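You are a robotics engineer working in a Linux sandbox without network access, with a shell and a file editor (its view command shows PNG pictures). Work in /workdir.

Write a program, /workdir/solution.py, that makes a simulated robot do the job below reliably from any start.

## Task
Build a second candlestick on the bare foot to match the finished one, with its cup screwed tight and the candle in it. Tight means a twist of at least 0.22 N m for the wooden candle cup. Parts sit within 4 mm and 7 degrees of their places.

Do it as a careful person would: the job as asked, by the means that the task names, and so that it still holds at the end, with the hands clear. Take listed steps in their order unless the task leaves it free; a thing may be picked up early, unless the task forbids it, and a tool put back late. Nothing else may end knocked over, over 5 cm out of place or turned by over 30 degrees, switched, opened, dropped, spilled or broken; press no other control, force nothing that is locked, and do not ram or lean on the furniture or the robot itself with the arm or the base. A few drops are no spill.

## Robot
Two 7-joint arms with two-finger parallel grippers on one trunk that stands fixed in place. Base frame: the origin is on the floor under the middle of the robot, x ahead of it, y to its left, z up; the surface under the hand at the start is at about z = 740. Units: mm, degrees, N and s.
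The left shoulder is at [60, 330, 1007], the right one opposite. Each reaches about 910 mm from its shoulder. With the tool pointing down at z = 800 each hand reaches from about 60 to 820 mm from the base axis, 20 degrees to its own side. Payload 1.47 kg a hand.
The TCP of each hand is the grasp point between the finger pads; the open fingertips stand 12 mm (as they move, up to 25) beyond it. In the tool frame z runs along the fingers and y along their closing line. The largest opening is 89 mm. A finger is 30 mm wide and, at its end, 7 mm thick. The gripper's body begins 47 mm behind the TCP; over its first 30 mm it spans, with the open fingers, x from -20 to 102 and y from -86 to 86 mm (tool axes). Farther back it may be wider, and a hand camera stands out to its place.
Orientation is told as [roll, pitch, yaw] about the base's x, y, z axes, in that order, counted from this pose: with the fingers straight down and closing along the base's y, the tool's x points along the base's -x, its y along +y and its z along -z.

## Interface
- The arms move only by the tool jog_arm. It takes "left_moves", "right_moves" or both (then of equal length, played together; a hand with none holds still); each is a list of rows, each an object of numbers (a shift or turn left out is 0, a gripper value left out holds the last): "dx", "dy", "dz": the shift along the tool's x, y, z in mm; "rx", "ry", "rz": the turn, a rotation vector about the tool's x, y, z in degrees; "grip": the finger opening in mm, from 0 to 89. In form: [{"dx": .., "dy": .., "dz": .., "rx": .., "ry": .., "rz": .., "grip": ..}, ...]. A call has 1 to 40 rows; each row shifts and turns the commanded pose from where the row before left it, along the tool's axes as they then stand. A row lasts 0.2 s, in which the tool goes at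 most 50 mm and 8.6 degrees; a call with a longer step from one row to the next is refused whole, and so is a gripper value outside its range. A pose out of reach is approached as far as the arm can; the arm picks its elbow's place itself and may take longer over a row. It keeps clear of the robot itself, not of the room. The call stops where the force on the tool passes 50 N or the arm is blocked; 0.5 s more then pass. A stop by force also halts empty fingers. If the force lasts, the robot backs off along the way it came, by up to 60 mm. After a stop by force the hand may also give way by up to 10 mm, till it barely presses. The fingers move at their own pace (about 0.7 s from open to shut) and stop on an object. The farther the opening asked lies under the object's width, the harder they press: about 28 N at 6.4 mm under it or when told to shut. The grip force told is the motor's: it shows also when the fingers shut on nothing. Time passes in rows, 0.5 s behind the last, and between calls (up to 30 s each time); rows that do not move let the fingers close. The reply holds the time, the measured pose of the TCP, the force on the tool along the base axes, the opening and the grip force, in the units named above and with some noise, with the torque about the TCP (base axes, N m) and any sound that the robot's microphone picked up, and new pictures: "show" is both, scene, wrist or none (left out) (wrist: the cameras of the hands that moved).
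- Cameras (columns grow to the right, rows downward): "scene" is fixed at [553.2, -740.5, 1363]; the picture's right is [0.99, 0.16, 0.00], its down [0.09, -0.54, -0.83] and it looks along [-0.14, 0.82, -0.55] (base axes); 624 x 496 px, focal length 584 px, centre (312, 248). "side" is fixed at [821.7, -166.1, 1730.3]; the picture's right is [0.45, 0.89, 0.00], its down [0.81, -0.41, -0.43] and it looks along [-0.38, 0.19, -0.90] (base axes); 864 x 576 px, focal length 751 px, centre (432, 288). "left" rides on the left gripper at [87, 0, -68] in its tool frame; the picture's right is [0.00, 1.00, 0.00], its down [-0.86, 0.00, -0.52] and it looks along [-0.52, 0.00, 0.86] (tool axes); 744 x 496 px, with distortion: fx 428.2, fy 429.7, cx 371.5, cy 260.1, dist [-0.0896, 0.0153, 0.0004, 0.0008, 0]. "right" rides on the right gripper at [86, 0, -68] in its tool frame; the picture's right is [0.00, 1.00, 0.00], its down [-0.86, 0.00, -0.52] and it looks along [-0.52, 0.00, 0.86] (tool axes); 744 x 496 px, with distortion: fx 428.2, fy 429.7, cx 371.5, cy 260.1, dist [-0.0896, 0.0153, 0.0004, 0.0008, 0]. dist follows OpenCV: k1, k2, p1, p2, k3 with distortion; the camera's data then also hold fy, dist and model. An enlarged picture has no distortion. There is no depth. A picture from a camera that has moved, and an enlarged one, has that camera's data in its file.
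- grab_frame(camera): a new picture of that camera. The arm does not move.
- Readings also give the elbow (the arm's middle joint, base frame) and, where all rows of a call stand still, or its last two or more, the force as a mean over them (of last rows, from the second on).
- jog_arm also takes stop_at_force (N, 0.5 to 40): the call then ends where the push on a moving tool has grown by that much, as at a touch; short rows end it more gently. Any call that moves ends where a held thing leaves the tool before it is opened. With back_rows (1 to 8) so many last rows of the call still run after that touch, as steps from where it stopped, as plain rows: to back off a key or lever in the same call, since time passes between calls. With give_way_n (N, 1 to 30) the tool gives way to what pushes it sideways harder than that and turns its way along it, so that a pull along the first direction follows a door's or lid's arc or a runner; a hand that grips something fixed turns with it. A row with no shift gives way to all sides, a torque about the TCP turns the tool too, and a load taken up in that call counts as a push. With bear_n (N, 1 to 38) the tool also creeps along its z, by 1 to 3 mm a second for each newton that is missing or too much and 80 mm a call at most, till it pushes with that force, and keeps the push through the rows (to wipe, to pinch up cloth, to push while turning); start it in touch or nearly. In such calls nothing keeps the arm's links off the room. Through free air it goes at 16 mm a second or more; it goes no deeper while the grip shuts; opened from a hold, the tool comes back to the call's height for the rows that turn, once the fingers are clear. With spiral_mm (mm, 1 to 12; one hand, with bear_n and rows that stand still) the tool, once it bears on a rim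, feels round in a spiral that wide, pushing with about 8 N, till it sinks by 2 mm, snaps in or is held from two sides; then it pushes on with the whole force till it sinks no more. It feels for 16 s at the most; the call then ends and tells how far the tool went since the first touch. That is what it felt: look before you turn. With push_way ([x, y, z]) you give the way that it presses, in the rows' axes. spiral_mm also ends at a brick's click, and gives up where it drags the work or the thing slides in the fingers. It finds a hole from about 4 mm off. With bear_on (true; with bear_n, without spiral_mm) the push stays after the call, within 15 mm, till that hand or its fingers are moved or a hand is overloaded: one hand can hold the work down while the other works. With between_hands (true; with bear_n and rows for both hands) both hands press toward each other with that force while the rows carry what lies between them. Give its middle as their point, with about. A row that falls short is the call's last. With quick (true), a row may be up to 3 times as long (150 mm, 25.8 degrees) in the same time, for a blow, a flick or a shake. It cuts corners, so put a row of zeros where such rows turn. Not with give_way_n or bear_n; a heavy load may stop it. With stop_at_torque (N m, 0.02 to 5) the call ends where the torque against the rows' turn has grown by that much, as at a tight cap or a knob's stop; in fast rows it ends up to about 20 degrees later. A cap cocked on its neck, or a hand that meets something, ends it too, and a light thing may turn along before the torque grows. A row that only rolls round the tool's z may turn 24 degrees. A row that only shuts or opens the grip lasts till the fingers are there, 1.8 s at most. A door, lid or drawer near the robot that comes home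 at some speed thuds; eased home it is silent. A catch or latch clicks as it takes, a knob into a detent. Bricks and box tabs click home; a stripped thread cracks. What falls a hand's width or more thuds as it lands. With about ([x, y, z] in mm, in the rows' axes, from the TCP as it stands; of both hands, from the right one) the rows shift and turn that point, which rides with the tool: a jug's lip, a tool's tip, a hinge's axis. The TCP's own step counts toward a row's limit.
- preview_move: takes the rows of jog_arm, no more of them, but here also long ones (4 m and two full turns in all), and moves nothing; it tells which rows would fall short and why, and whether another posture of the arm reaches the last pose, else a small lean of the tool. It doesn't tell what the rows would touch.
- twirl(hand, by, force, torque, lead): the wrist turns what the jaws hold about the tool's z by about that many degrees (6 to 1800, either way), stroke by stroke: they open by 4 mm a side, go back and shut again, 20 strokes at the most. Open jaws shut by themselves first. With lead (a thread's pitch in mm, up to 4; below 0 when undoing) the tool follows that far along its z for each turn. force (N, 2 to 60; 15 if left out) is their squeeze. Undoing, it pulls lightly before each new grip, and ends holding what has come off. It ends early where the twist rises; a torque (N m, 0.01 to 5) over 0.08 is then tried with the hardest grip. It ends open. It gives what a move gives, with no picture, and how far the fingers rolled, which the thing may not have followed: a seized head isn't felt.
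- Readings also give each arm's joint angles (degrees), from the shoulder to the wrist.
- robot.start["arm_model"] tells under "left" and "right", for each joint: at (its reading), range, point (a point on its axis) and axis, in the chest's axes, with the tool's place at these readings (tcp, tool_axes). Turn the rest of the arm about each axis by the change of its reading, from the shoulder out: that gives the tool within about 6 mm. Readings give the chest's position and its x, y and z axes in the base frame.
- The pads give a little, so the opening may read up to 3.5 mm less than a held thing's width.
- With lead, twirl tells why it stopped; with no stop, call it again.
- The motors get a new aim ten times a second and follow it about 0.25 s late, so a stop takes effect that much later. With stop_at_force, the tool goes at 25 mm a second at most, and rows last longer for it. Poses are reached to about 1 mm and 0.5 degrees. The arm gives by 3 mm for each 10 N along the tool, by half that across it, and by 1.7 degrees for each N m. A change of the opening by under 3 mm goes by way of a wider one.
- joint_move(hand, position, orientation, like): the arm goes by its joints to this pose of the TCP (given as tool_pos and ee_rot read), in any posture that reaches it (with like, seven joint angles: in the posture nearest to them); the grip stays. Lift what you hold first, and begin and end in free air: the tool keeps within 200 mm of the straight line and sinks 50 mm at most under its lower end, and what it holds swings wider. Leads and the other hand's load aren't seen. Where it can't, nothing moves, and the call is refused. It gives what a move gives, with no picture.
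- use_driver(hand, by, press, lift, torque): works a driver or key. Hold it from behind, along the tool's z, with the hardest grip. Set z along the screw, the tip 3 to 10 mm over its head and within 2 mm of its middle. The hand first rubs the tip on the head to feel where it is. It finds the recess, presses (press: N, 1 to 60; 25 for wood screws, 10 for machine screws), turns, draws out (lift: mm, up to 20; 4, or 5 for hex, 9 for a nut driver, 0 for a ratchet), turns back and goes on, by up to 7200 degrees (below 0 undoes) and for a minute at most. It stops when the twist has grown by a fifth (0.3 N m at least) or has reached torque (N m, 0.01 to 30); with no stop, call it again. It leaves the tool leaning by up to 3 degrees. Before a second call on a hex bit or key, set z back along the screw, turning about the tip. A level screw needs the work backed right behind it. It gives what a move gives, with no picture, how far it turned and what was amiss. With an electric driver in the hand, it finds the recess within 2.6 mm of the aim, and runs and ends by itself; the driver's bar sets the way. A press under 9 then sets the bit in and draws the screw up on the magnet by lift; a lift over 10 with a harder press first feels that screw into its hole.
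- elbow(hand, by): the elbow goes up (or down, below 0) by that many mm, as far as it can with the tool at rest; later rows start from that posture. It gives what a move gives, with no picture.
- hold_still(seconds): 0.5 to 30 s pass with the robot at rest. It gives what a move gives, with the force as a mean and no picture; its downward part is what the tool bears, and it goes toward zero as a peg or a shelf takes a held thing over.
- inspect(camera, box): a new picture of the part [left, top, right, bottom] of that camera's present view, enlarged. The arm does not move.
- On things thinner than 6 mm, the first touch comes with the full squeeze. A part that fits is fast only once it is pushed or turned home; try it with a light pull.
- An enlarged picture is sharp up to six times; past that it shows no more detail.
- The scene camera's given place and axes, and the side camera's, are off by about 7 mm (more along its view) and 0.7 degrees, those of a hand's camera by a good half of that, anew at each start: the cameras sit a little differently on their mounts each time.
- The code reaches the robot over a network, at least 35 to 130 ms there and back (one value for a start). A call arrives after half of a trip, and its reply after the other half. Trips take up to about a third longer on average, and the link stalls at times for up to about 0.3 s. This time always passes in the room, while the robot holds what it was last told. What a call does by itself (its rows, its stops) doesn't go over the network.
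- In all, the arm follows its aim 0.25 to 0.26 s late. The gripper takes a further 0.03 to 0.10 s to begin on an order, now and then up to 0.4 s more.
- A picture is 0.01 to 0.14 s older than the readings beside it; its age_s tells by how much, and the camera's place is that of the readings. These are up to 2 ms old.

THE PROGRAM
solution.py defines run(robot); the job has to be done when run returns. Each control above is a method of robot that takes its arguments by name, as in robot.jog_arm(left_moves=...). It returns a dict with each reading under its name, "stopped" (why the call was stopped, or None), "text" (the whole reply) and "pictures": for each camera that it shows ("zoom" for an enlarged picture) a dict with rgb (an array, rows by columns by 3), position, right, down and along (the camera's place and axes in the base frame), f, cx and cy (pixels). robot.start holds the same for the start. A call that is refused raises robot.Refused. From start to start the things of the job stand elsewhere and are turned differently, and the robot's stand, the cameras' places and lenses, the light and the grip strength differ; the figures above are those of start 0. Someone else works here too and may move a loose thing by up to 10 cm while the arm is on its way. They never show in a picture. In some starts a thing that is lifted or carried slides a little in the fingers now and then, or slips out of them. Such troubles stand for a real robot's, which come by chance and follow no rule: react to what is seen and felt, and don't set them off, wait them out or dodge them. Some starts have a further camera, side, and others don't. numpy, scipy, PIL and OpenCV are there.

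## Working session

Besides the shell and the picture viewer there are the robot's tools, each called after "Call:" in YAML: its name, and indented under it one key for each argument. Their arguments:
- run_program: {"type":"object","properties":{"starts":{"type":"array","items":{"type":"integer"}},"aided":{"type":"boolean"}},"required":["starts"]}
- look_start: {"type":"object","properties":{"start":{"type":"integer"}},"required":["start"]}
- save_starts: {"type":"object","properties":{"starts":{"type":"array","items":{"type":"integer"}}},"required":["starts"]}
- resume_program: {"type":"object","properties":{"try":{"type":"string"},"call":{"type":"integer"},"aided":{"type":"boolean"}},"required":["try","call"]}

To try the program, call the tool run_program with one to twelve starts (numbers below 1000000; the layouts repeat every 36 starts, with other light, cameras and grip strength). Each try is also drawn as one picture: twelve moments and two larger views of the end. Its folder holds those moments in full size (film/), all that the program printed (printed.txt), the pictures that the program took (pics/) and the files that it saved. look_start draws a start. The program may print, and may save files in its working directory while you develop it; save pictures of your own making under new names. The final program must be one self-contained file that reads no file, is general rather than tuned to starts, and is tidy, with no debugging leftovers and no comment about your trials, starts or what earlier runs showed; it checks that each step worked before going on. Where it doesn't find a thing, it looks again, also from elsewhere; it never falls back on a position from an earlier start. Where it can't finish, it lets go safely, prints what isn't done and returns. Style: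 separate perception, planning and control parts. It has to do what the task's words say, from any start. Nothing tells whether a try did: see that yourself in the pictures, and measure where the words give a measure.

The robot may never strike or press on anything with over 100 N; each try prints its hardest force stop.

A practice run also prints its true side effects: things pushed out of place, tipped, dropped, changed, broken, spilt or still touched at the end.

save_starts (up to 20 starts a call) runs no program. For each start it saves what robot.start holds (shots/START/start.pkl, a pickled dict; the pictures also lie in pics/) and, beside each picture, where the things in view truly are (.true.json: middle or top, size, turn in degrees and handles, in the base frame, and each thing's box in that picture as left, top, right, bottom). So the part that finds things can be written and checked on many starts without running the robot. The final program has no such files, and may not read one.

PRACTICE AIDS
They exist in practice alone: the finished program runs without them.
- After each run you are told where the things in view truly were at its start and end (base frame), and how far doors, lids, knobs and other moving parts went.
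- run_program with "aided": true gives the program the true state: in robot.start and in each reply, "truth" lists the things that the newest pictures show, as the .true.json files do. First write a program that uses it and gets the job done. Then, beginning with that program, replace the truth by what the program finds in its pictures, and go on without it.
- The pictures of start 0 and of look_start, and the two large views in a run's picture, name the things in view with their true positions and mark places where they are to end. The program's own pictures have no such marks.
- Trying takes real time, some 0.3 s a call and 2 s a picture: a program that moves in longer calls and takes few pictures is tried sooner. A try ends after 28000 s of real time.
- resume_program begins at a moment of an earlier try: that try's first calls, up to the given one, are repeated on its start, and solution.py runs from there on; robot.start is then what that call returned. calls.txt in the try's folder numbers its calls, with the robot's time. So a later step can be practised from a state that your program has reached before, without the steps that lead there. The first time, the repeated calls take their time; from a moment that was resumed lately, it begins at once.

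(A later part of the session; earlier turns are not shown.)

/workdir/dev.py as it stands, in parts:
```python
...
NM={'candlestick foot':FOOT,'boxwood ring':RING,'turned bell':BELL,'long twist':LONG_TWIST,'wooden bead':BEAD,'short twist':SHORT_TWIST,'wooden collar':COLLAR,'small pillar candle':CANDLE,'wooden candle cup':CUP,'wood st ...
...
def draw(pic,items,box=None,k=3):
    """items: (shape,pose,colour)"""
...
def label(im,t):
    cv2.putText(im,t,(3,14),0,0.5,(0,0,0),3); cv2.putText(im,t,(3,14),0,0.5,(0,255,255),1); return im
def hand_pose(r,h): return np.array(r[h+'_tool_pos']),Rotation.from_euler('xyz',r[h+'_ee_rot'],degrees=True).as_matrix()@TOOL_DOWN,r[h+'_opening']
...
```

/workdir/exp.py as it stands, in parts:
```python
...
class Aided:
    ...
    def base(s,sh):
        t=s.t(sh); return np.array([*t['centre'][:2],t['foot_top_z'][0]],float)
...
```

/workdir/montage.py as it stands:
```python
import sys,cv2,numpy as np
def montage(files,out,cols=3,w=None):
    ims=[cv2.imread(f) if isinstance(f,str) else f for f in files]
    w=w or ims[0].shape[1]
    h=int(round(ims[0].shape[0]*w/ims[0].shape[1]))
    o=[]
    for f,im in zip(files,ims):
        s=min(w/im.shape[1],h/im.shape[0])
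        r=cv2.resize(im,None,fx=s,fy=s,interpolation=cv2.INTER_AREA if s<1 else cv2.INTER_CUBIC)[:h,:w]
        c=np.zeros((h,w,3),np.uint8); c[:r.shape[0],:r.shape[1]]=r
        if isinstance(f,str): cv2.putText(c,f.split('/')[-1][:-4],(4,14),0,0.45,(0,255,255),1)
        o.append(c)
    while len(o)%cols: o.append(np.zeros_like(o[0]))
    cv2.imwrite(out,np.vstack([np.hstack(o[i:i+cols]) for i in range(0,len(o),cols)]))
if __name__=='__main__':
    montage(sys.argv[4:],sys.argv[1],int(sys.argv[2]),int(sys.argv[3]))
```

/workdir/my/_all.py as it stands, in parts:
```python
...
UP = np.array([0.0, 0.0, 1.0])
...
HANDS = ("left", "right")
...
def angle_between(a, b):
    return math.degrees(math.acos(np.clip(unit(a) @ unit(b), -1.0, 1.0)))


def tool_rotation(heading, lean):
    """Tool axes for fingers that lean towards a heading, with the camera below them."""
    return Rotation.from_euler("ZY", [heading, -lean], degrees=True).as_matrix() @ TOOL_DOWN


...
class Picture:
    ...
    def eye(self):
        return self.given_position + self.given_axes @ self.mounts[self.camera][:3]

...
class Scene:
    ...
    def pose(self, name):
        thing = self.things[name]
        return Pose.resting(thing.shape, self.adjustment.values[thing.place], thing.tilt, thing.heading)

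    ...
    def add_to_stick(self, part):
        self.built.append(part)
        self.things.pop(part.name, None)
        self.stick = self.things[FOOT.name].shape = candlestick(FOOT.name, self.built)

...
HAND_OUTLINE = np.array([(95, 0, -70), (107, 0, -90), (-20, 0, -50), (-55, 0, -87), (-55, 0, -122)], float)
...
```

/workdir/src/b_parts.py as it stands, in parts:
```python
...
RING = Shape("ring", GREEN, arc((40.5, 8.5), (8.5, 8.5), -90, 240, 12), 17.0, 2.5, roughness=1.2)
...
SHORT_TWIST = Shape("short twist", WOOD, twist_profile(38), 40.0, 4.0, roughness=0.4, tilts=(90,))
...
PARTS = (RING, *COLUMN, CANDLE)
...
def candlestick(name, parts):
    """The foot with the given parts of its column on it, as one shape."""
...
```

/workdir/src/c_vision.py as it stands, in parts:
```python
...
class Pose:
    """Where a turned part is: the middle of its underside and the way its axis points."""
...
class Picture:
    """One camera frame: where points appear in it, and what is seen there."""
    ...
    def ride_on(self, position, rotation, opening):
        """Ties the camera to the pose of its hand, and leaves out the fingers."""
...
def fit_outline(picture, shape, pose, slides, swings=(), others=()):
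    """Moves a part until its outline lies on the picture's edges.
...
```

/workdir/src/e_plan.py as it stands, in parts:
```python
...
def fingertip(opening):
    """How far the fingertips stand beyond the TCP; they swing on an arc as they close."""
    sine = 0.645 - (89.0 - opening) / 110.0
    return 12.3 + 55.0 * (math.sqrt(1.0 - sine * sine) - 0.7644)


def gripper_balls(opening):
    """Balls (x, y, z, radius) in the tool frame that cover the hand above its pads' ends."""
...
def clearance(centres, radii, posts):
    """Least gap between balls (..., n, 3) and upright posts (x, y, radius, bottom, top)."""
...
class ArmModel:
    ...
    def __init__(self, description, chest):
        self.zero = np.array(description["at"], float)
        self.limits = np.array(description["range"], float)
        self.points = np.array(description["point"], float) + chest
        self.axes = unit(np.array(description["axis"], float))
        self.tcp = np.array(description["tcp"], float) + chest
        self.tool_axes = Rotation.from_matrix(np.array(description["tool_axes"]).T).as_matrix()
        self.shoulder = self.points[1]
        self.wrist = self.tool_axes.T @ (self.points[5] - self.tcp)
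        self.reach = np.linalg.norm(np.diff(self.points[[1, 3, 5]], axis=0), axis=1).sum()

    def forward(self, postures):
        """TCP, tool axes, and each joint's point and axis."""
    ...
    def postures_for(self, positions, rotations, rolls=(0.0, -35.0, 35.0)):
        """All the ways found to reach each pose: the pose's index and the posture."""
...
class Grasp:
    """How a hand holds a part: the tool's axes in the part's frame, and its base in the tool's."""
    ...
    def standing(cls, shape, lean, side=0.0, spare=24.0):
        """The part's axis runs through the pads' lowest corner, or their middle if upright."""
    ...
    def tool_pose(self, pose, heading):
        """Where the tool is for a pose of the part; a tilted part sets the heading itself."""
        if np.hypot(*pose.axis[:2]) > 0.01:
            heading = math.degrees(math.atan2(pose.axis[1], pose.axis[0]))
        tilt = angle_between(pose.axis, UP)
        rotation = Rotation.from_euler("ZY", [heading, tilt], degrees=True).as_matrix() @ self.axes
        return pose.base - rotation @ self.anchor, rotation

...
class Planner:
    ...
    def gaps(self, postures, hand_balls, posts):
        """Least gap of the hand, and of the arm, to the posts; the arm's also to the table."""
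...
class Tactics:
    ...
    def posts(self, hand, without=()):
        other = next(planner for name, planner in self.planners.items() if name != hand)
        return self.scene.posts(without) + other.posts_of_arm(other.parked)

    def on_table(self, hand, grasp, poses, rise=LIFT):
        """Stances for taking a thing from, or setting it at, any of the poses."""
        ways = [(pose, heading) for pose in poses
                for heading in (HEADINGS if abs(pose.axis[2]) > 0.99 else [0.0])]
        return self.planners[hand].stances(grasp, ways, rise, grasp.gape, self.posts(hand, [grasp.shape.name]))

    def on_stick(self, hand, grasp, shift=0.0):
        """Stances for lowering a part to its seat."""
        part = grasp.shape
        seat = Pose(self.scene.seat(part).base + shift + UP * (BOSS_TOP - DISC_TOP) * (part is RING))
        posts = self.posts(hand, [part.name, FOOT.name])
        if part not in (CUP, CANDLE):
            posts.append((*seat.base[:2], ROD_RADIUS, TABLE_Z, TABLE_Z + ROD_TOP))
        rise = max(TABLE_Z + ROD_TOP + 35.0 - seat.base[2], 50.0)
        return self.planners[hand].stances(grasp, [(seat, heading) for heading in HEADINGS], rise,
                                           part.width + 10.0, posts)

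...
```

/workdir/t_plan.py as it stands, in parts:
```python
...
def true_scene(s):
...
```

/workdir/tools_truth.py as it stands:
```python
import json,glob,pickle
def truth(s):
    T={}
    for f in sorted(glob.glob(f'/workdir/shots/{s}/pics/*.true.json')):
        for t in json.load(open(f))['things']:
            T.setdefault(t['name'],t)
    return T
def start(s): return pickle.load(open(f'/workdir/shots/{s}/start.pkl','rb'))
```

View /workdir/start0/pics/000_scene.png

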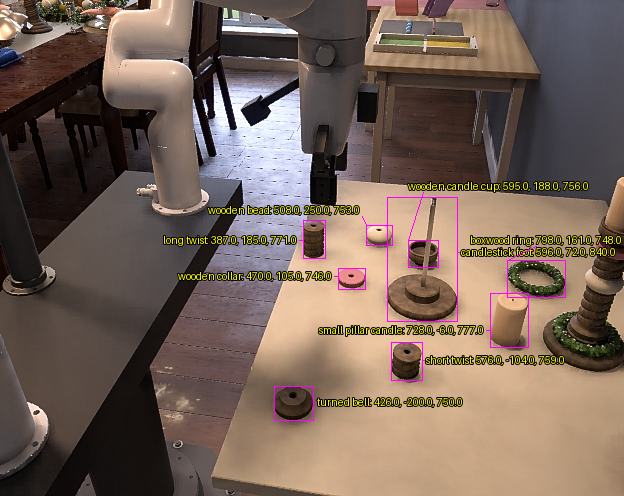

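```bash
cd /workdir && cat > t_dbg.py <<'EOF'
from t_plan import *
S,K=true_scene(0)
for lean in (35,40,45):
    g=Grasp.standing(RING,lean,1.0)
    print(lean,g and (g.anchor,g.gape))
    if g is None: continue
    print(len(K.on_table('left',g,[S.pose('ring')])),len(K.on_stick('left',g)))
    seat=Pose(S.seat(RING).base+UP*16); p,R=g.tool_pose(seat,0.0); B=gripper_balls(27.0)
    print(clearance((p+B[:,:3]@R.T)[None],B[:,3],[(*seat.base[:2],4,740,940)]))
for lean in (30,35,38,40,45,50):
    axes=tool_rotation(0,lean); corner=np.array([15.,0,fingertip(17)]); print(lean,(axes@corner)[2]-np.min(HAND_OUTLINE@axes[2]), [(axes@np.array([15.,0,fingertip(w)]))[2]-np.min(HAND_OUTLINE@axes[2]) for w in (40,52)])
S,K=true_scene(31)
for n in S.things: print(n,S.pose(n).base)
print(K.planners['right'].model.shoulder,K.planners['left'].model.shoulder,K.planners['right'].model.reach,K.planners['right'].model.wrist)
EOF
OMP_NUM_THREADS=1 python t_dbg.py
```

```text
35 (array([15.61, 40.  , 27.88]), 41.0)
11 0
[0.68]
40 (array([15.84, 40.  , 27.81]), 41.0)
9 0
[3.9]
45 (array([16.06, 40.  , 27.73]), 41.0)
19 73
[5.59]
30 -42.49367788015756 [np.float64(-41.53791245042562), np.float64(-40.17048817574107)]
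35 -32.142617945656745 [np.float64(-31.23858302681441), np.float64(-29.945170171806467)]
38 -25.809435791819475 [np.float64(-24.939769113148017), np.float64(-23.695527283190675)]
40 -21.546933280346114 [np.float64(-20.701509123996985), np.float64(-19.491951341476287)]
45 -10.787263442378013 [np.float64(-10.006884236832963), np.float64(-8.890386991875456)]
50 0.05450398391431932 [np.float64(0.7638990816952393), np.float64(1.7788385708959638)]
foot [679. -89. 740.]
ring [798. 157. 740.]
bell [536.  72. 740.]
long twist [689. 145. 740.]
bead [621.  73. 740.]
short twist [882. -44. 740.]
collar [609. 173. 740.]
candle [ 758. -292.  740.]
cup [ 667. -283.  740.]
[  60.2 -329.9 1006.9] [  60.2  330.1 1006.9] 648.8332836663205 [  69.79  -30.03 -246.86]
```

```bash
cd /workdir && ls shots/31/pics && python montage.py my/m.png 2 700 shots/31/pics/000_scene.png shots/31/pics/000_side.png 2>&1 | tail -1
```

```text
000_left.json
000_left.png
000_left.true.json
000_right.json
000_right.png
000_right.true.json
000_scene.json
000_scene.png
000_scene.true.json
000_side.json
000_side.png
000_side.true.json
```

```bash
cd /workdir && python - <<'EOF'
import re
p='src/e_plan.py'; s=open(p).read()
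s=s.replace("""        self.wrist = self.tool_axes.T @ (self.points[5] - self.tcp)
        self.reach = np.linalg.norm(np.diff(self.points[[1, 3, 5]], axis=0), axis=1).sum()
""","""        wrist = self.tool_axes.T @ (self.points[5] - self.tcp)
        self.wrist = wrist * UP
        self.reach = np.linalg.norm(np.diff(self.points[[1, 3, 5]], axis=0), axis=1).sum() + np.hypot(*wrist[:2])
""")
s=s.replace("""                                           part.width + 10.0, posts)""","""                                           part.width + 10.0, posts, 3.0)""")
open(p,'w').write(s)
EOF
time OMP_NUM_THREADS=1 python t_plan.py
```

```text
0 ring:l40/6 bell:l40/2 long:r40/2 bead:r40/1 shor:l40/1 coll:r40/1 cup:l0/2 cand:r40/1 6s
1 ring:l40/6 bell:r40/3 long:l40/2 bead:r40/1 shor:l40/1 coll:r40/1 cup:l0/3 cand:l40/1 6s
2 ring:l40/6 bell:l40/2 long:l40/1 bead:l40/1 shor:l40/5 coll:l40/1 near:l[480.  60.] cup:l0/3 cand:r40/1 6s
3 ring:l40/6 bell:r40/2 long:l40/2 bead:l40/1 shor:r40/2 coll:l40/1 cup:r0/2 cand:l40/1 7s
4 pull[-31.  16.] ring:l40/5 bell:r40/4 long:r40/1 bead:l40/2 shor:r40/1 coll:r40/1 cup:l0/4 cand:l40/1 9s
5 ring:l40/5 bell:r40/2 long:r40/1 bead:r40/1 shor:l40/1 coll:l40/1 cup:l0/2 cand:l40/1 8s
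6 ring:l40/5 bell:r40/2 long:l40/2 bead:l40/1 shor:r40/1 coll:l40/1 cup:l0/3 cand:l40/1 6s
7 ring:l40/5 bell:r40/2 long:l40/2 bead:r40/1 shor:r40/1 coll:r40/1 cup:r0/5 cand:l40/1 6s
8 ring:r40/5 bell:r40/2 long:l40/1 bead:r40/2 shor:l40/2 coll:r40/1 cup:r0/6 cand:r40/1 5s
9 ring:l40/7 bell:r40/2 long:l40/2 bead:l40/1 shor:r40/1 coll:l40/1 cup:r0/3 cand:l40/1 5s
10 ring:r40/5 bell:l40/3 long:l40/2 bead:l40/1 shor:l40/2 coll:l40/1 cup:r0/3 cand:r40/1 6s
11 ring:l40/5 bell:l40/2 long:r40/2 bead:r40/1 shor:l40/1 coll:l40/1 cup:r0/6 cand:l40/1 6s
12 pull[-32. -13.] ring:l40/5 bell:l40/2 long:r40/1 bead:l40/1 shor:l40/2 coll:r40/1 cup:r0/4 cand:r40/1 7s
13 ring:l40/7 bell:l40/2 long:r40/2 bead:r40/1 shor:r40/1 coll:l40/1 cup:r0/2 cand:r40/1 4s
14 ring:l40/6 bell:l40/2 long:l40/2 bead:l40/1 shor:l40/2 coll:l40/2 cup:r0/3 cand:r40/1 5s
15 ring:l40/5 bell:l40/2 long:l40/1 bead:l40/1 shor:r40/5 coll:r40/1 cup:r0/3 cand:r40/1 4s
16 ring:l40/6 bell:r40/5 long:l40/2 bead:l40/1 shor:r40/2 coll:r40/1 cup:l0/3 cand:r40/1 5s
17 ring:l40/8 bell:l40/2 long:l40/1 bead:l40/1 shor:r40/1 coll:l40/1 near:l[450.   0.] cup:l0/3 cand:r40/1 5s
18 ring:l40/5 bell:r40/2 long:l40/2 bead:r40/1 shor:r40/1 coll:r40/1 cup:r0/3 cand:l40/1 5s
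19 ring:r40/6 bell:r40/2 long:r40/2 bead:r40/2 shor:r40/1 coll:r40/1 cup:r0/5 cand:r40/1 5s
20 ring:l40/6 bell:r40/2 long:r40/2 bead:r40/1 shor:r40/1 coll:l40/1 cup:r0/2 cand:l40/1 5s
21 ring:r40/5 bell:l40/2 long:r40/2 bead:r40/1 shor:r40/1 coll:r40/1 cup:r0/8 cand:l40/1 5s
22 pull[-43.  12.] ring:l40/6 bell:r40/2 long:l40/2 bead:l40/1 shor:l40/1 coll:r40/1 cup:l0/4 cand:l40/1 9s
23 ring:l40/5 bell:r40/2 long:r40/2 bead:r40/1 shor:r40/2 coll:r40/1 cup:r0/3 cand:r40/1 5s
24 ring:l40/5 bell:l40/2 long:r40/1 bead:l40/1 shor:l40/1 coll:r40/1 near:l[540. 210.] cup:l0/4 cand:r40/1 5s
25 ring:l40/5 bell:r40/2 long:r40/2 bead:r40/2 shor:r40/1 coll:r40/1 cup:r0/3 cand:l40/1 5s
26 ring:l40/5 bell:l40/3 long:l40/2 bead:r40/1 shor:l40/1 coll:l40/1 cup:l0/3 cand:r40/1 4s
27 ring:r40/5 bell:l40/2 long:r40/2 bead:r40/1 shor:r40/1 coll:l40/1 cup:r0/4 cand:l40/1 6s
28 ring:l40/5 bell:l40/2 long:r40/1 bead:r40/1 shor:r40/1 coll:l40/1 cup:r0/6 cand:l40/1 6s
29 pull[-68.  17.] ring:r40/5 bell:l40/2 long:l40/2 bead:l40/1 shor:l40/1 coll:l40/1 near:l[480.  60.] cup:l0/3 cand:r40/2 12s
30 ring:l40/5 bell:r40/2 long:r40/2 bead:l40/1 shor:r40/2 coll:l40/1 cup:r0/3 cand:r40/1 5s
31 ring:l40/5 bell:r40/2 long:r40/2 bead:r40/1 **short twist coll:r40/1 cup:r0/5 cand:r40/1 5s
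32 ring:l40/6 bell:r40/5 long:l40/2 bead:l40/2 shor:l40/2 coll:r40/1 near:l[450.   0.] cup:l0/5 cand:l40/1 5s
33 pull[-22. -11.] ring:r40/5 bell:r40/2 long:r40/1 bead:r40/3 shor:l40/1 coll:l40/1 cup:r0/5 cand:r40/1 6s
34 ring:l40/6 bell:l40/3 long:r40/3 bead:l40/1 shor:r40/1 coll:l40/2 cup:r0/3 cand:l40/1 5s
35 pull[-22. -11.] ring:r40/5 bell:r40/2 long:l40/1 bead:l40/1 shor:l40/1 coll:r40/1 cup:r0/4 cand:r40/1 5s
real	1m53.783s
user	3m29.674s
sys	0m0.332s
```

```bash
cd /workdir && cat > t_dbg.py <<'EOF'
from t_plan import *
S,K=true_scene(31)
for p in PARTS[:4]: S.add_to_stick(p)
pose=S.pose('short twist')
for hand in HANDS:
  P=K.planners[hand]
  for lean in (30,40,45,50,55,-45,-55,-65,-75):
    g=Grasp.standing(SHORT_TWIST,lean,0,14.0)
    if g is None: print(lean,None); continue
    H=np.arange(0,360,5.); pos,rot=map(np.array,zip(*(g.tool_pose(pose,h) for h in H)))
    idx,q=P.model.postures_for(pos,rot)
    if len(idx):
        hg,ag=P.gaps(q,gripper_balls(g.gape),K.posts(hand,['short twist']))
        i=np.argmax(np.minimum(hg,ag)); print(hand,lean,len(idx),sorted(set(H[idx])),H[idx[i]],q[i],hg[i],ag[i],len(K.on_table(hand,g,[pose],85.)))
    else: print(hand,lean,0)
EOF
OMP_NUM_THREADS=1 python t_dbg.py; cat montage.py
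```

```text
left 30 0
left 40 0
left 45 0
left 50 0
left 55 0
left -45 0
left -55 0
left -65 0
left -75 0
right 30 0
right 40 0
right 45 3 [np.float64(10.0), np.float64(15.0), np.float64(25.0)] 25.0 [ 19.11  83.52   0.    34.56  13.93  17.56 162.53] -6.578182220458984 -40.5595703125 0
right 50 24 [np.float64(0.0), np.float64(5.0), np.float64(10.0), np.float64(15.0), np.float64(20.0), np.float64(25.0), np.float64(30.0), np.float64(35.0), np.float64(40.0), np.float64(355.0)] 40.0 [  5.09  85.44  35.    37.81  -7.19  17.18 141.17] 26.207996368408203 -28.567092895507812 0
right 55 29 [np.float64(0.0), np.float64(5.0), np.float64(10.0), np.float64(15.0), np.float64(20.0), np.float64(25.0), np.float64(30.0), np.float64(35.0), np.float64(40.0), np.float64(45.0), np.float64(50.0), np.float64(350.0), np.float64(355.0)] 50.0 [  5.05  86.27  35.    32.86  17.04  25.07 112.13] 39.3865852355957 -2.139873504638672 0
right -45 6 [np.float64(190.0), np.float64(195.0), np.float64(200.0), np.float64(205.0)] 205.0 [ 19.11  83.5    0.    34.6   13.94  17.54 -17.49] -6.578182220458984 -40.536176681518555 0
right -55 26 [np.float64(170.0), np.float64(175.0), np.float64(180.0), np.float64(185.0), np.float64(190.0), np.float64(195.0), np.float64(200.0), np.float64(205.0), np.float64(210.0), np.float64(215.0), np.float64(220.0), np.float64(225.0)] 225.0 [  4.96  85.95  35.    38.02  15.81  16.64 -64.24] 27.659683227539062 -23.949729919433594 0
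right -65 32 [np.float64(170.0), np.float64(175.0), np.float64(180.0), np.float64(185.0), np.float64(190.0), np.float64(195.0), np.float64(200.0), np.float64(205.0), np.float64(210.0), np.float64(215.0), np.float64(220.0), np.float64(225.0), np.float64(230.0)] 230.0 [  23.93   86.97  -35.     35.44  119.4    42.9  -101.37] 24.73065948486328 2.336273193359375 0
right -75 50 [np.float64(165.0), np.float64(170.0), np.float64(175.0), np.float64(180.0), np.float64(185.0), np.float64(190.0), np.float64(195.0), np.float64(200.0), np.float64(205.0), np.float64(210.0), np.float64(215.0), np.float64(220.0), np.float64(225.0), np.float64(230.0), np.float64(235.0)] 230.0 [  12.55   80.84    0.     41.32  107.84   38.1  -123.46] 1.3133354187011719 9.71875 0
import sys,cv2,numpy as np
def montage(files,out,cols=3,w=None):
    ims=[cv2.imread(f) if isinstance(f,str) else f for f in files]
    w=w or ims[0].shape[1]
    h=int(round(ims[0].shape[0]*w/ims[0].shape[1]))
    o=[]
    for f,im in zip(files,ims):
        s=min(w/im.shape[1],h/im.shape[0])
        r=cv2.resize(im,None,fx=s,fy=s,interpolation=cv2.INTER_AREA if s<1 else cv2.INTER_CUBIC)[:h,:w]
        c=np.zeros((h,w,3),np.uint8); c[:r.shape[0],:r.shape[1]]=r
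        if isinstance(f,str): cv2.putText(c,f.split('/')[-1][:-4],(4,14),0,0.45,(0,255,255),1)
        o.append(c)
    while len(o)%cols: o.append(np.zeros_like(o[0]))
    cv2.imwrite(out,np.vstack([np.hstack(o[i:i+cols]) for i in range(0,len(o),cols)]))
if __name__=='__main__':
    montage(sys.argv[4:],sys.argv[1],int(sys.argv[2]),int(sys.argv[3]))
```

View /workdir/shots/31/pics/000_side.png

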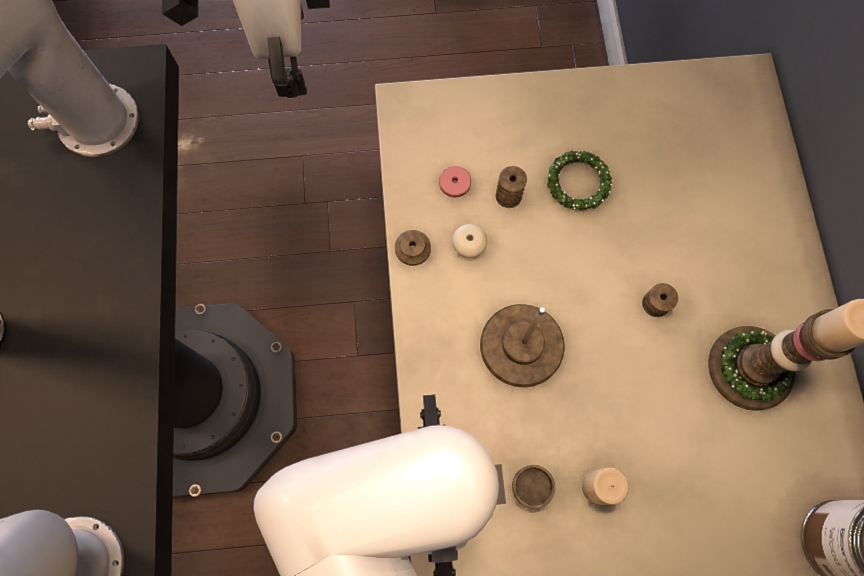

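```bash
cd /workdir && cut -c1-260 runs/016_start6/printed.txt | head -60; ls runs/016_start6; cut -c1-220 runs/015_start6/printed.txt | head -40
```

```text
start 258.8 [547.   -0.2 971.7] J7 129.6 F [-2.2  0.3  3.5] T 0.0 cup [547.0, 1.0, 955.0] 26.0 foot [547.0, -3.0, 840.0] 174.0 rel 148.0
stroke 262.2 [548.2  -0.3 964.5] J7 -139.0 F [0.1 0.8 3.2] T -0.04 cup [547.0, 0.0, 948.0] 106.0 foot [547.0, 0.0, 840.0] 169.0 rel 63.0
stroke 273.3 [547.   -0.  968.8] J7 -140.3 F [-2.6  1.3  3.6] T -0.03 cup [547.0, 0.0, 947.0] 166.0 foot [547.0, 0.0, 840.0] 169.0 rel 3.0
stroke 287.5 [547.3  -0.2 967.3] J7 -140.0 F [-3.5  2.3  4.5] T 0.0 cup [548.0, 0.0, 946.0] -135.0 foot [547.0, 0.0, 840.0] 169.0 rel 304.0
stroke 302.6 [545.6  -0.7 967.7] J7 -139.8 F [ 0.  -0.3  2.8] T -0.01 cup [546.0, -1.0, 945.0] -76.0 foot [546.0, -1.0, 840.0] 167.0 rel 243.0
stroke 312.9 [546.4  -0.9 966.3] J7 -139.9 F [-1.9  1.6  2.8] T 0.02 cup [546.0, -1.0, 944.0] -16.0 foot [546.0, -1.0, 840.0] 167.0 rel 183.0
     [ jog_arm 324.4 stopped in row 7 (left hand): the torque grew by the amount asked; the commanded pose is now the measured one ]
stroke 324.4 [546.1  -0.9 966.5] J7 48.3 F [-0.4  0.2  0.1] T -0.09 cup [546.0, -1.0, 944.0] -120.0 foot [546.0, -1.0, 840.0] 167.0 rel 287.0
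pressed 20 None 334.6 [547.1  -1.5 966. ] J7 156.0 F [-6.6  5.3 19.1] T -0.04 cup [547.0, -1.0, 944.0] -120.0 foot [547.0, -1.0, 840.0] 167.0 rel 287.0
   turn10 336.0 [548.7  -1.5 962.2] J7 146.6 F [-1.9  2.6 15.3] T 0.17 cup [548.0, 0.0, 944.0] -123.0 foot [548.0, 0.0, 840.0] 165.0 rel 288.0
   turn10 337.4 [548.3  -2.  957.7] J7 137.4 F [ 0.   0.6 13.8] T 0.28 cup [548.0, 0.0, 944.0] -131.0 foot [548.0, 0.0, 840.0] 165.0 rel 296.0
   turn10 338.8 [548.   -2.2 951.5] J7 127.9 F [-1.4  0.9 13.3] T 0.36 cup [548.0, 0.0, 944.0] -136.0 foot [548.0, 0.0, 840.0] 165.0 rel 301.0
regrip 345.2 [547.7  -0.5 967.1] J7 100.0 F [0.2 1.1 3.4] T 0.02 cup [548.0, 0.0, 944.0] -136.0 foot [548.0, 0.0, 840.0] 165.0 rel 301.0
pressed 30 None 346.6 [548.   -0.8 966.7] J7 99.9 F [-9.3  6.6 26.9] T -0.04 cup [548.0, 0.0, 944.0] -136.0 foot [548.0, 0.0, 840.0] 165.0 rel 301.0
   turn10 348.0 [549.4   0.2 958.3] J7 90.3 F [-4.1  6.1 20.5] T -0.07 cup [550.0, 1.0, 944.0] -145.0 foot [550.0, 1.0, 840.0] 163.0 rel 308.0
   turn10 349.4 [549.3  -0.2 943.1] J7 81.2 F [-4.2  2.6 15.1] T 0.17 cup [550.0, 1.0, 944.0] -145.0 foot [550.0, 1.0, 840.0] 163.0 rel 308.0
   turn10 351.4 [550.    0.2 922.9] J7 71.5 F [-5.   3.6 14.5] T 0.08 cup [552.0, 1.0, 944.0] -148.0 foot [552.0, 1.0, 840.0] 161.0 rel 309.0
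regrip 360.1 [551.3   0.8 965.5] J7 97.6 F [ 0.3 -0.1  0.2] T -0.02 cup [552.0, 1.0, 944.0] -148.0 foot [552.0, 1.0, 840.0] 161.0 rel 309.0
pressed 30 3 361.5 [551.2   0.4 959.6] J7 98.3 F [-4.8  2.3 18.2] T 0.16 cup [552.0, 1.0, 944.0] -148.0 foot [552.0, 1.0, 840.0] 161.0 rel 309.0
   turn10 362.9 [551.1   0.1 949.3] J7 89.0 F [-2.8  0.7 19.7] T 0.29 cup [552.0, 1.0, 944.0] -148.0 foot [552.0, 1.0, 840.0] 161.0 rel 309.0
   turn10 364.3 [551.2   0.6 936.1] J7 78.7 F [-0.1  0.5 17.7] T -0.05 cup [552.0, 1.0, 944.0] -148.0 foot [552.0, 1.0, 840.0] 161.0 rel 309.0
   turn10 366.2 [551.1   0.5 922.9] J7 70.1 F [-5.   3.7 26.7] T 0.25 cup [552.0, 1.0, 944.0] -155.0 foot [552.0, 1.0, 840.0] 161.0 rel 316.0
regrip 374.2 [551.5   1.1 965.7] J7 96.6 F [-2.3  0.4  0.5] T -0.01 cup [552.0, 1.0, 944.0] -144.0 foot [551.0, 2.0, 840.0] 170.0 rel 314.0
pressed 30 6 375.6 [552.4   0.7 961.2] J7 96.9 F [-7.6  4.1 20.7] T 0.07 cup [552.0, 1.0, 944.0] -144.0 foot [551.0, 1.0, 840.0] 170.0 rel 314.0
   turn10 377.0 [551.7   2.4 949.6] J7 87.8 F [-5.8  4.8 19.6] T 0.15 cup [553.0, 4.0, 944.0] -147.0 foot [553.0, 4.0, 840.0] 167.0 rel 314.0
   turn10 378.4 [551.6   2.8 932.5] J7 78.5 F [-2.1  1.2 10.8] T 0.22 cup [553.0, 4.0, 944.0] -147.0 foot [553.0, 4.0, 840.0] 167.0 rel 314.0
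   turn10 379.8 [551.9   2.8 923.6] J7 69.1 F [-8.   6.  28.1] T 0.31 cup [553.0, 4.0, 944.0] -156.0 foot [553.0, 4.0, 840.0] 167.0 rel 323.0
regrip 389.7 [552.9   4.7 965.4] J7 96.9 F [-2.7  1.   0.9] T -0.02 cup [552.0, 4.0, 944.0] -152.0 foot [552.0, 4.0, 840.0] 168.0 rel 320.0
calls.txt
film
film.png
pics
printed.txt
solution.py
start 258.8 [547.   -0.2 971.7] J7 129.6 F [-2.2  0.3  3.5] T [-0.05  0.05  0.  ] cup [547.0, 1.0, 955.0] 26.0 foot [547.0, -3.0, 840.0] 174.0 0
stroke 262.2 [547.9  -2.7 964.2] J7 -138.9 F [-0.2 -3.1  6.3] T [-0.19  0.06  0.01] cup [547.0, -3.0, 948.0] 106.0 foot [547.0, -3.0, 840.0] 173.0 0
stroke 272.2 [546.5  -2.4 958.3] J7 -138.5 F [-5.1  0.5  7.1] T [0.13 0.18 0.03] cup [548.0, -3.0, 947.0] 165.0 foot [547.0, -3.0, 840.0] 173.0 0
stroke 282.6 [546.5  -2.3 952.3] J7 -138.8 F [-4.6  0.   6.2] T [ 0.   -0.05  0.01] cup [547.0, -2.0, 946.0] -135.0 foot [547.0, -2.0, 840.0] 173.0 0
stroke 293.7 [546.6  -1.8 947.1] J7 -138.7 F [-3.2 -0.7  5.7] T [-0.01 -0.04  0.  ] cup [548.0, -2.0, 945.0] -75.0 foot [548.0, -2.0, 840.0] 173.0 0
stroke 304.2 [545.6  -1.8 941.6] J7 -138.8 F [-3.5 -0.6  5.6] T [0.05 0.06 0.05] cup [547.0, -2.0, 944.0] -16.0 foot [547.0, -2.0, 840.0] 173.0 0
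     [ jog_arm 311.8 stopped in row 4 (left hand): the torque grew by the amount asked; the commanded pose is now the measured one ]
stroke 311.8 [548.1   0.1 936.5] J7 108.1 F [-1.2  2.3  0.6] T [-0.03  0.08  0.  ] cup [548.0, 0.0, 944.0] -52.0 foot [548.0, 0.0, 840.0] 163.0 0
pressed 313.5 [548.3  -1.8 932.6] J7 108.1 F [-4.4  3.4  9.7] T [-0.05 -0.05 -0.05] cup [548.0, -1.0, 944.0] -50.0 foot [548.0, -1.0, 840.0] 164.0 0
turn8 15 314.9 [549.7  -0.6 931.3] J7 100.7 F [-3.   4.2 13.3] T [-0.11  0.1   0.05] cup [550.0, 0.0, 944.0] -56.0 foot [550.0, 0.0, 840.0] 161.0 0
turn8 15 316.4 [549.6  -0.6 930.3] J7 93.2 F [-3.3  3.3 14.2] T [-0.05 -0.12  0.12] cup [550.0, 0.0, 944.0] -64.0 foot [550.0, 0.0, 840.0] 161.0 0
turn8 15 317.8 [549.8  -0.6 929.2] J7 85.7 F [-4.5  3.4 13.2] T [-0.08 -0.01  0.14] cup [550.0, 0.0, 944.0] -71.0 foot [550.0, 0.0, 840.0] 161.0 0
turn8 15 319.3 [549.3  -0.7 926.7] J7 78.1 F [-3.6  4.1 12.7] T [-0.04  0.04  0.13] cup [550.0, 0.0, 944.0] -78.0 foot [550.0, 0.0, 840.0] 161.0 0
pressed 320.9 [550.   -1.3 923.8] J7 77.8 F [-9.   6.4 25.9] T [ 0.27  0.09 -0.05] cup [550.0, 0.0, 944.0] -78.0 foot [550.0, 0.0, 840.0] 161.0 0
turn8 25 322.3 [553.2   0.5 923.6] J7 70.5 F [-5.3  7.2 25.3] T [ 0.25 -0.1   0.33] cup [554.0, 1.0, 944.0] -85.0 foot [554.0, 2.0, 840.0] 157.0 0
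```

```bash
cd /workdir && cat > t_over.py <<'EOF'
from dev import *
ims=[]
for s in (0,3,5,6):
    L=pickle.load(open(f'runs/014_start{s}/log.pkl','rb')); T=truth(s); built=[]; low={}
    mounts={c:np.zeros(6) for c in ('left','right','scene','side')}
    for tag,r in L:
        for t in r.get('truth',[]): T[t['name']]=t
        cam=list(r['pictures'])[0]
        if cam not in HANDS or not tag.startswith(('over','low')): continue
        sh=[p for p in PARTS if p.name==tag.split(' ',1)[1]][0]; t=[T[n] for n in NM if NM[n] is sh][0]
        p,R,o=hand_pose(r,cam); pic=Picture(cam,r['pictures'][cam],mounts); mounts[cam][0]=1e-6; pic.ride_on(p,R,o)
        pose=Pose(np.r_[t['centre'][:2],t['foot_top_z'][0]].astype(float))
        if tag.startswith('low'): continue
        f=fit_outline(pic,sh,pose,[4*R[:,0],4*R[:,2],1.5*R[:,1]],[0.1*R[:,1]])
        stick=candlestick('foot',built); fp=Pose(np.r_[T['candlestick foot']['centre'][:2],740.])
        g=fit_outline(pic,stick,fp,np.eye(3)*2.5,[],[(sh,f.pose)])
        print(s,tag.ljust(17),cam[0],'held sup %.2f vis %.2f'%(f.support,f.visible),R.T@(f.pose.base-pose.base),'tilt %.1f'%angle_between(f.pose.axis,UP),t['tilt'],'| rod sup %.2f vis %.2f'%(g.support,g.visible),R.T@(g.pose.base-fp.base))
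        if s in (0,6): ims.append(label(draw(pic,[(sh,f.pose,(0,255,0)),(stick,g.pose,(0,0,255))],(100,0,644,496),0.8),tag))
        built.append(sh)
montage(ims,'my/m.png',4,400)
EOF
OMP_NUM_THREADS=1 python t_over.py
```

```text
0 over ring         l held sup 0.93 vis 0.72 [-4.7  -1.12  3.48] tilt 1.0 1 | rod sup 0.98 vis 0.19 [-3.71 -2.04 10.31]
0 over bell         l held sup 0.92 vis 0.91 [-6.97 -1.24  7.21] tilt 0.6 0 | rod sup 1.00 vis 0.19 [-5.04 -2.16  8.85]
0 over long twist   r held sup 0.91 vis 0.56 [ 0.27 -1.55  0.18] tilt 0.7 0 | rod sup 1.00 vis 0.11 [ 3.91 -1.84 -5.03]
0 over bead         r held sup 0.84 vis 0.69 [ 0.01 -0.07 -1.63] tilt 3.6 0 | rod sup 0.90 vis 0.24 [ 4.36 -1.49 -2.57]
0 over short twist  l held sup 0.97 vis 0.53 [-7.52 -0.67  5.27] tilt 4.4 1 | rod sup 0.94 vis 0.30 [-4.81 -1.76  4.75]
0 over collar       r held sup 0.83 vis 0.72 [ 1.41 -1.62  0.45] tilt 2.7 0 | rod sup 0.86 vis 0.37 [ 4.74 -1.19 -4.71]
0 over cup          l held sup 0.69 vis 0.65 [ 1.7   0.04 -0.48] tilt 3.4 0 | rod sup 0.86 vis 1.00 [-6.73 -1.89  9.43]
3 over ring         l held sup 0.93 vis 0.73 [-0.68  0.27  0.11] tilt 1.0 1 | rod sup 1.00 vis 0.16 [-0.57  0.66  2.02]
3 over bell         r held sup 0.86 vis 0.75 [-2.63 -0.08 -3.17] tilt 0.5 0 | rod sup 0.98 vis 0.18 [-3.02 -2.08  1.93]
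3 over long twist   l held sup 1.00 vis 0.57 [-1.58  0.21  1.39] tilt 0.9 0 | rod sup 1.00 vis 0.12 [-1.22 -0.25  2.32]
3 over bead         l held sup 1.00 vis 0.70 [-0.05  0.26  0.12] tilt 0.5 0 | rod sup 0.97 vis 0.26 [ 1.46  0.31 -0.64]
3 over short twist  r held sup 1.00 vis 0.45 [-4.82 -1.22 -1.36] tilt 0.2 1 | rod sup 0.99 vis 0.24 [-1.41 -1.77 -4.29]
3 over collar       r held sup 0.94 vis 0.64 [-2.15 -2.04 -2.51] tilt 0.8 1 | rod sup 0.81 vis 0.41 [-1.3  -2.85 -1.1 ]
3 over cup          r held sup 0.90 vis 0.61 [-2.19 -2.31 -2.9 ] tilt 1.2 0 | rod sup 0.85 vis 1.00 [-2.02 -1.46 -1.41]
6 over ring         r held sup 0.97 vis 0.77 [-1.78  0.92  5.99] tilt 1.1 1 | rod sup 1.00 vis 0.17 [-4.63  0.55  3.85]
6 over bell         r held sup 0.84 vis 0.89 [2.65 0.16 1.37] tilt 3.8 0 | rod sup 0.93 vis 0.18 [-3.91  1.72  3.39]
6 over long twist   l held sup 0.88 vis 0.67 [-5.47 -2.71  4.75] tilt 0.2 0 | rod sup 0.96 vis 0.12 [ 1.22 -3.39 -1.67]
6 over bead         l held sup 0.95 vis 0.63 [ 2.78 -3.78 -8.04] tilt 0.3 0 | rod sup 0.87 vis 0.25 [ 1.52 -3.79  0.41]
6 over short twist  r held sup 0.98 vis 0.60 [-3.98  1.8   7.22] tilt 3.0 0 | rod sup 0.83 vis 0.23 [0.54 0.94 4.19]
6 over collar       l held sup 0.78 vis 0.66 [-3.19 -1.02 -2.99] tilt 0.8 1 | rod sup 0.84 vis 0.38 [ 2.24 -3.02 -6.39]
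6 over cup          l held sup 0.90 vis 0.62 [ 1.04 -4.3  -5.82] tilt 0.1 1 | rod sup 0.77 vis 1.00 [ 1.62 -2.91 -6.35]
```

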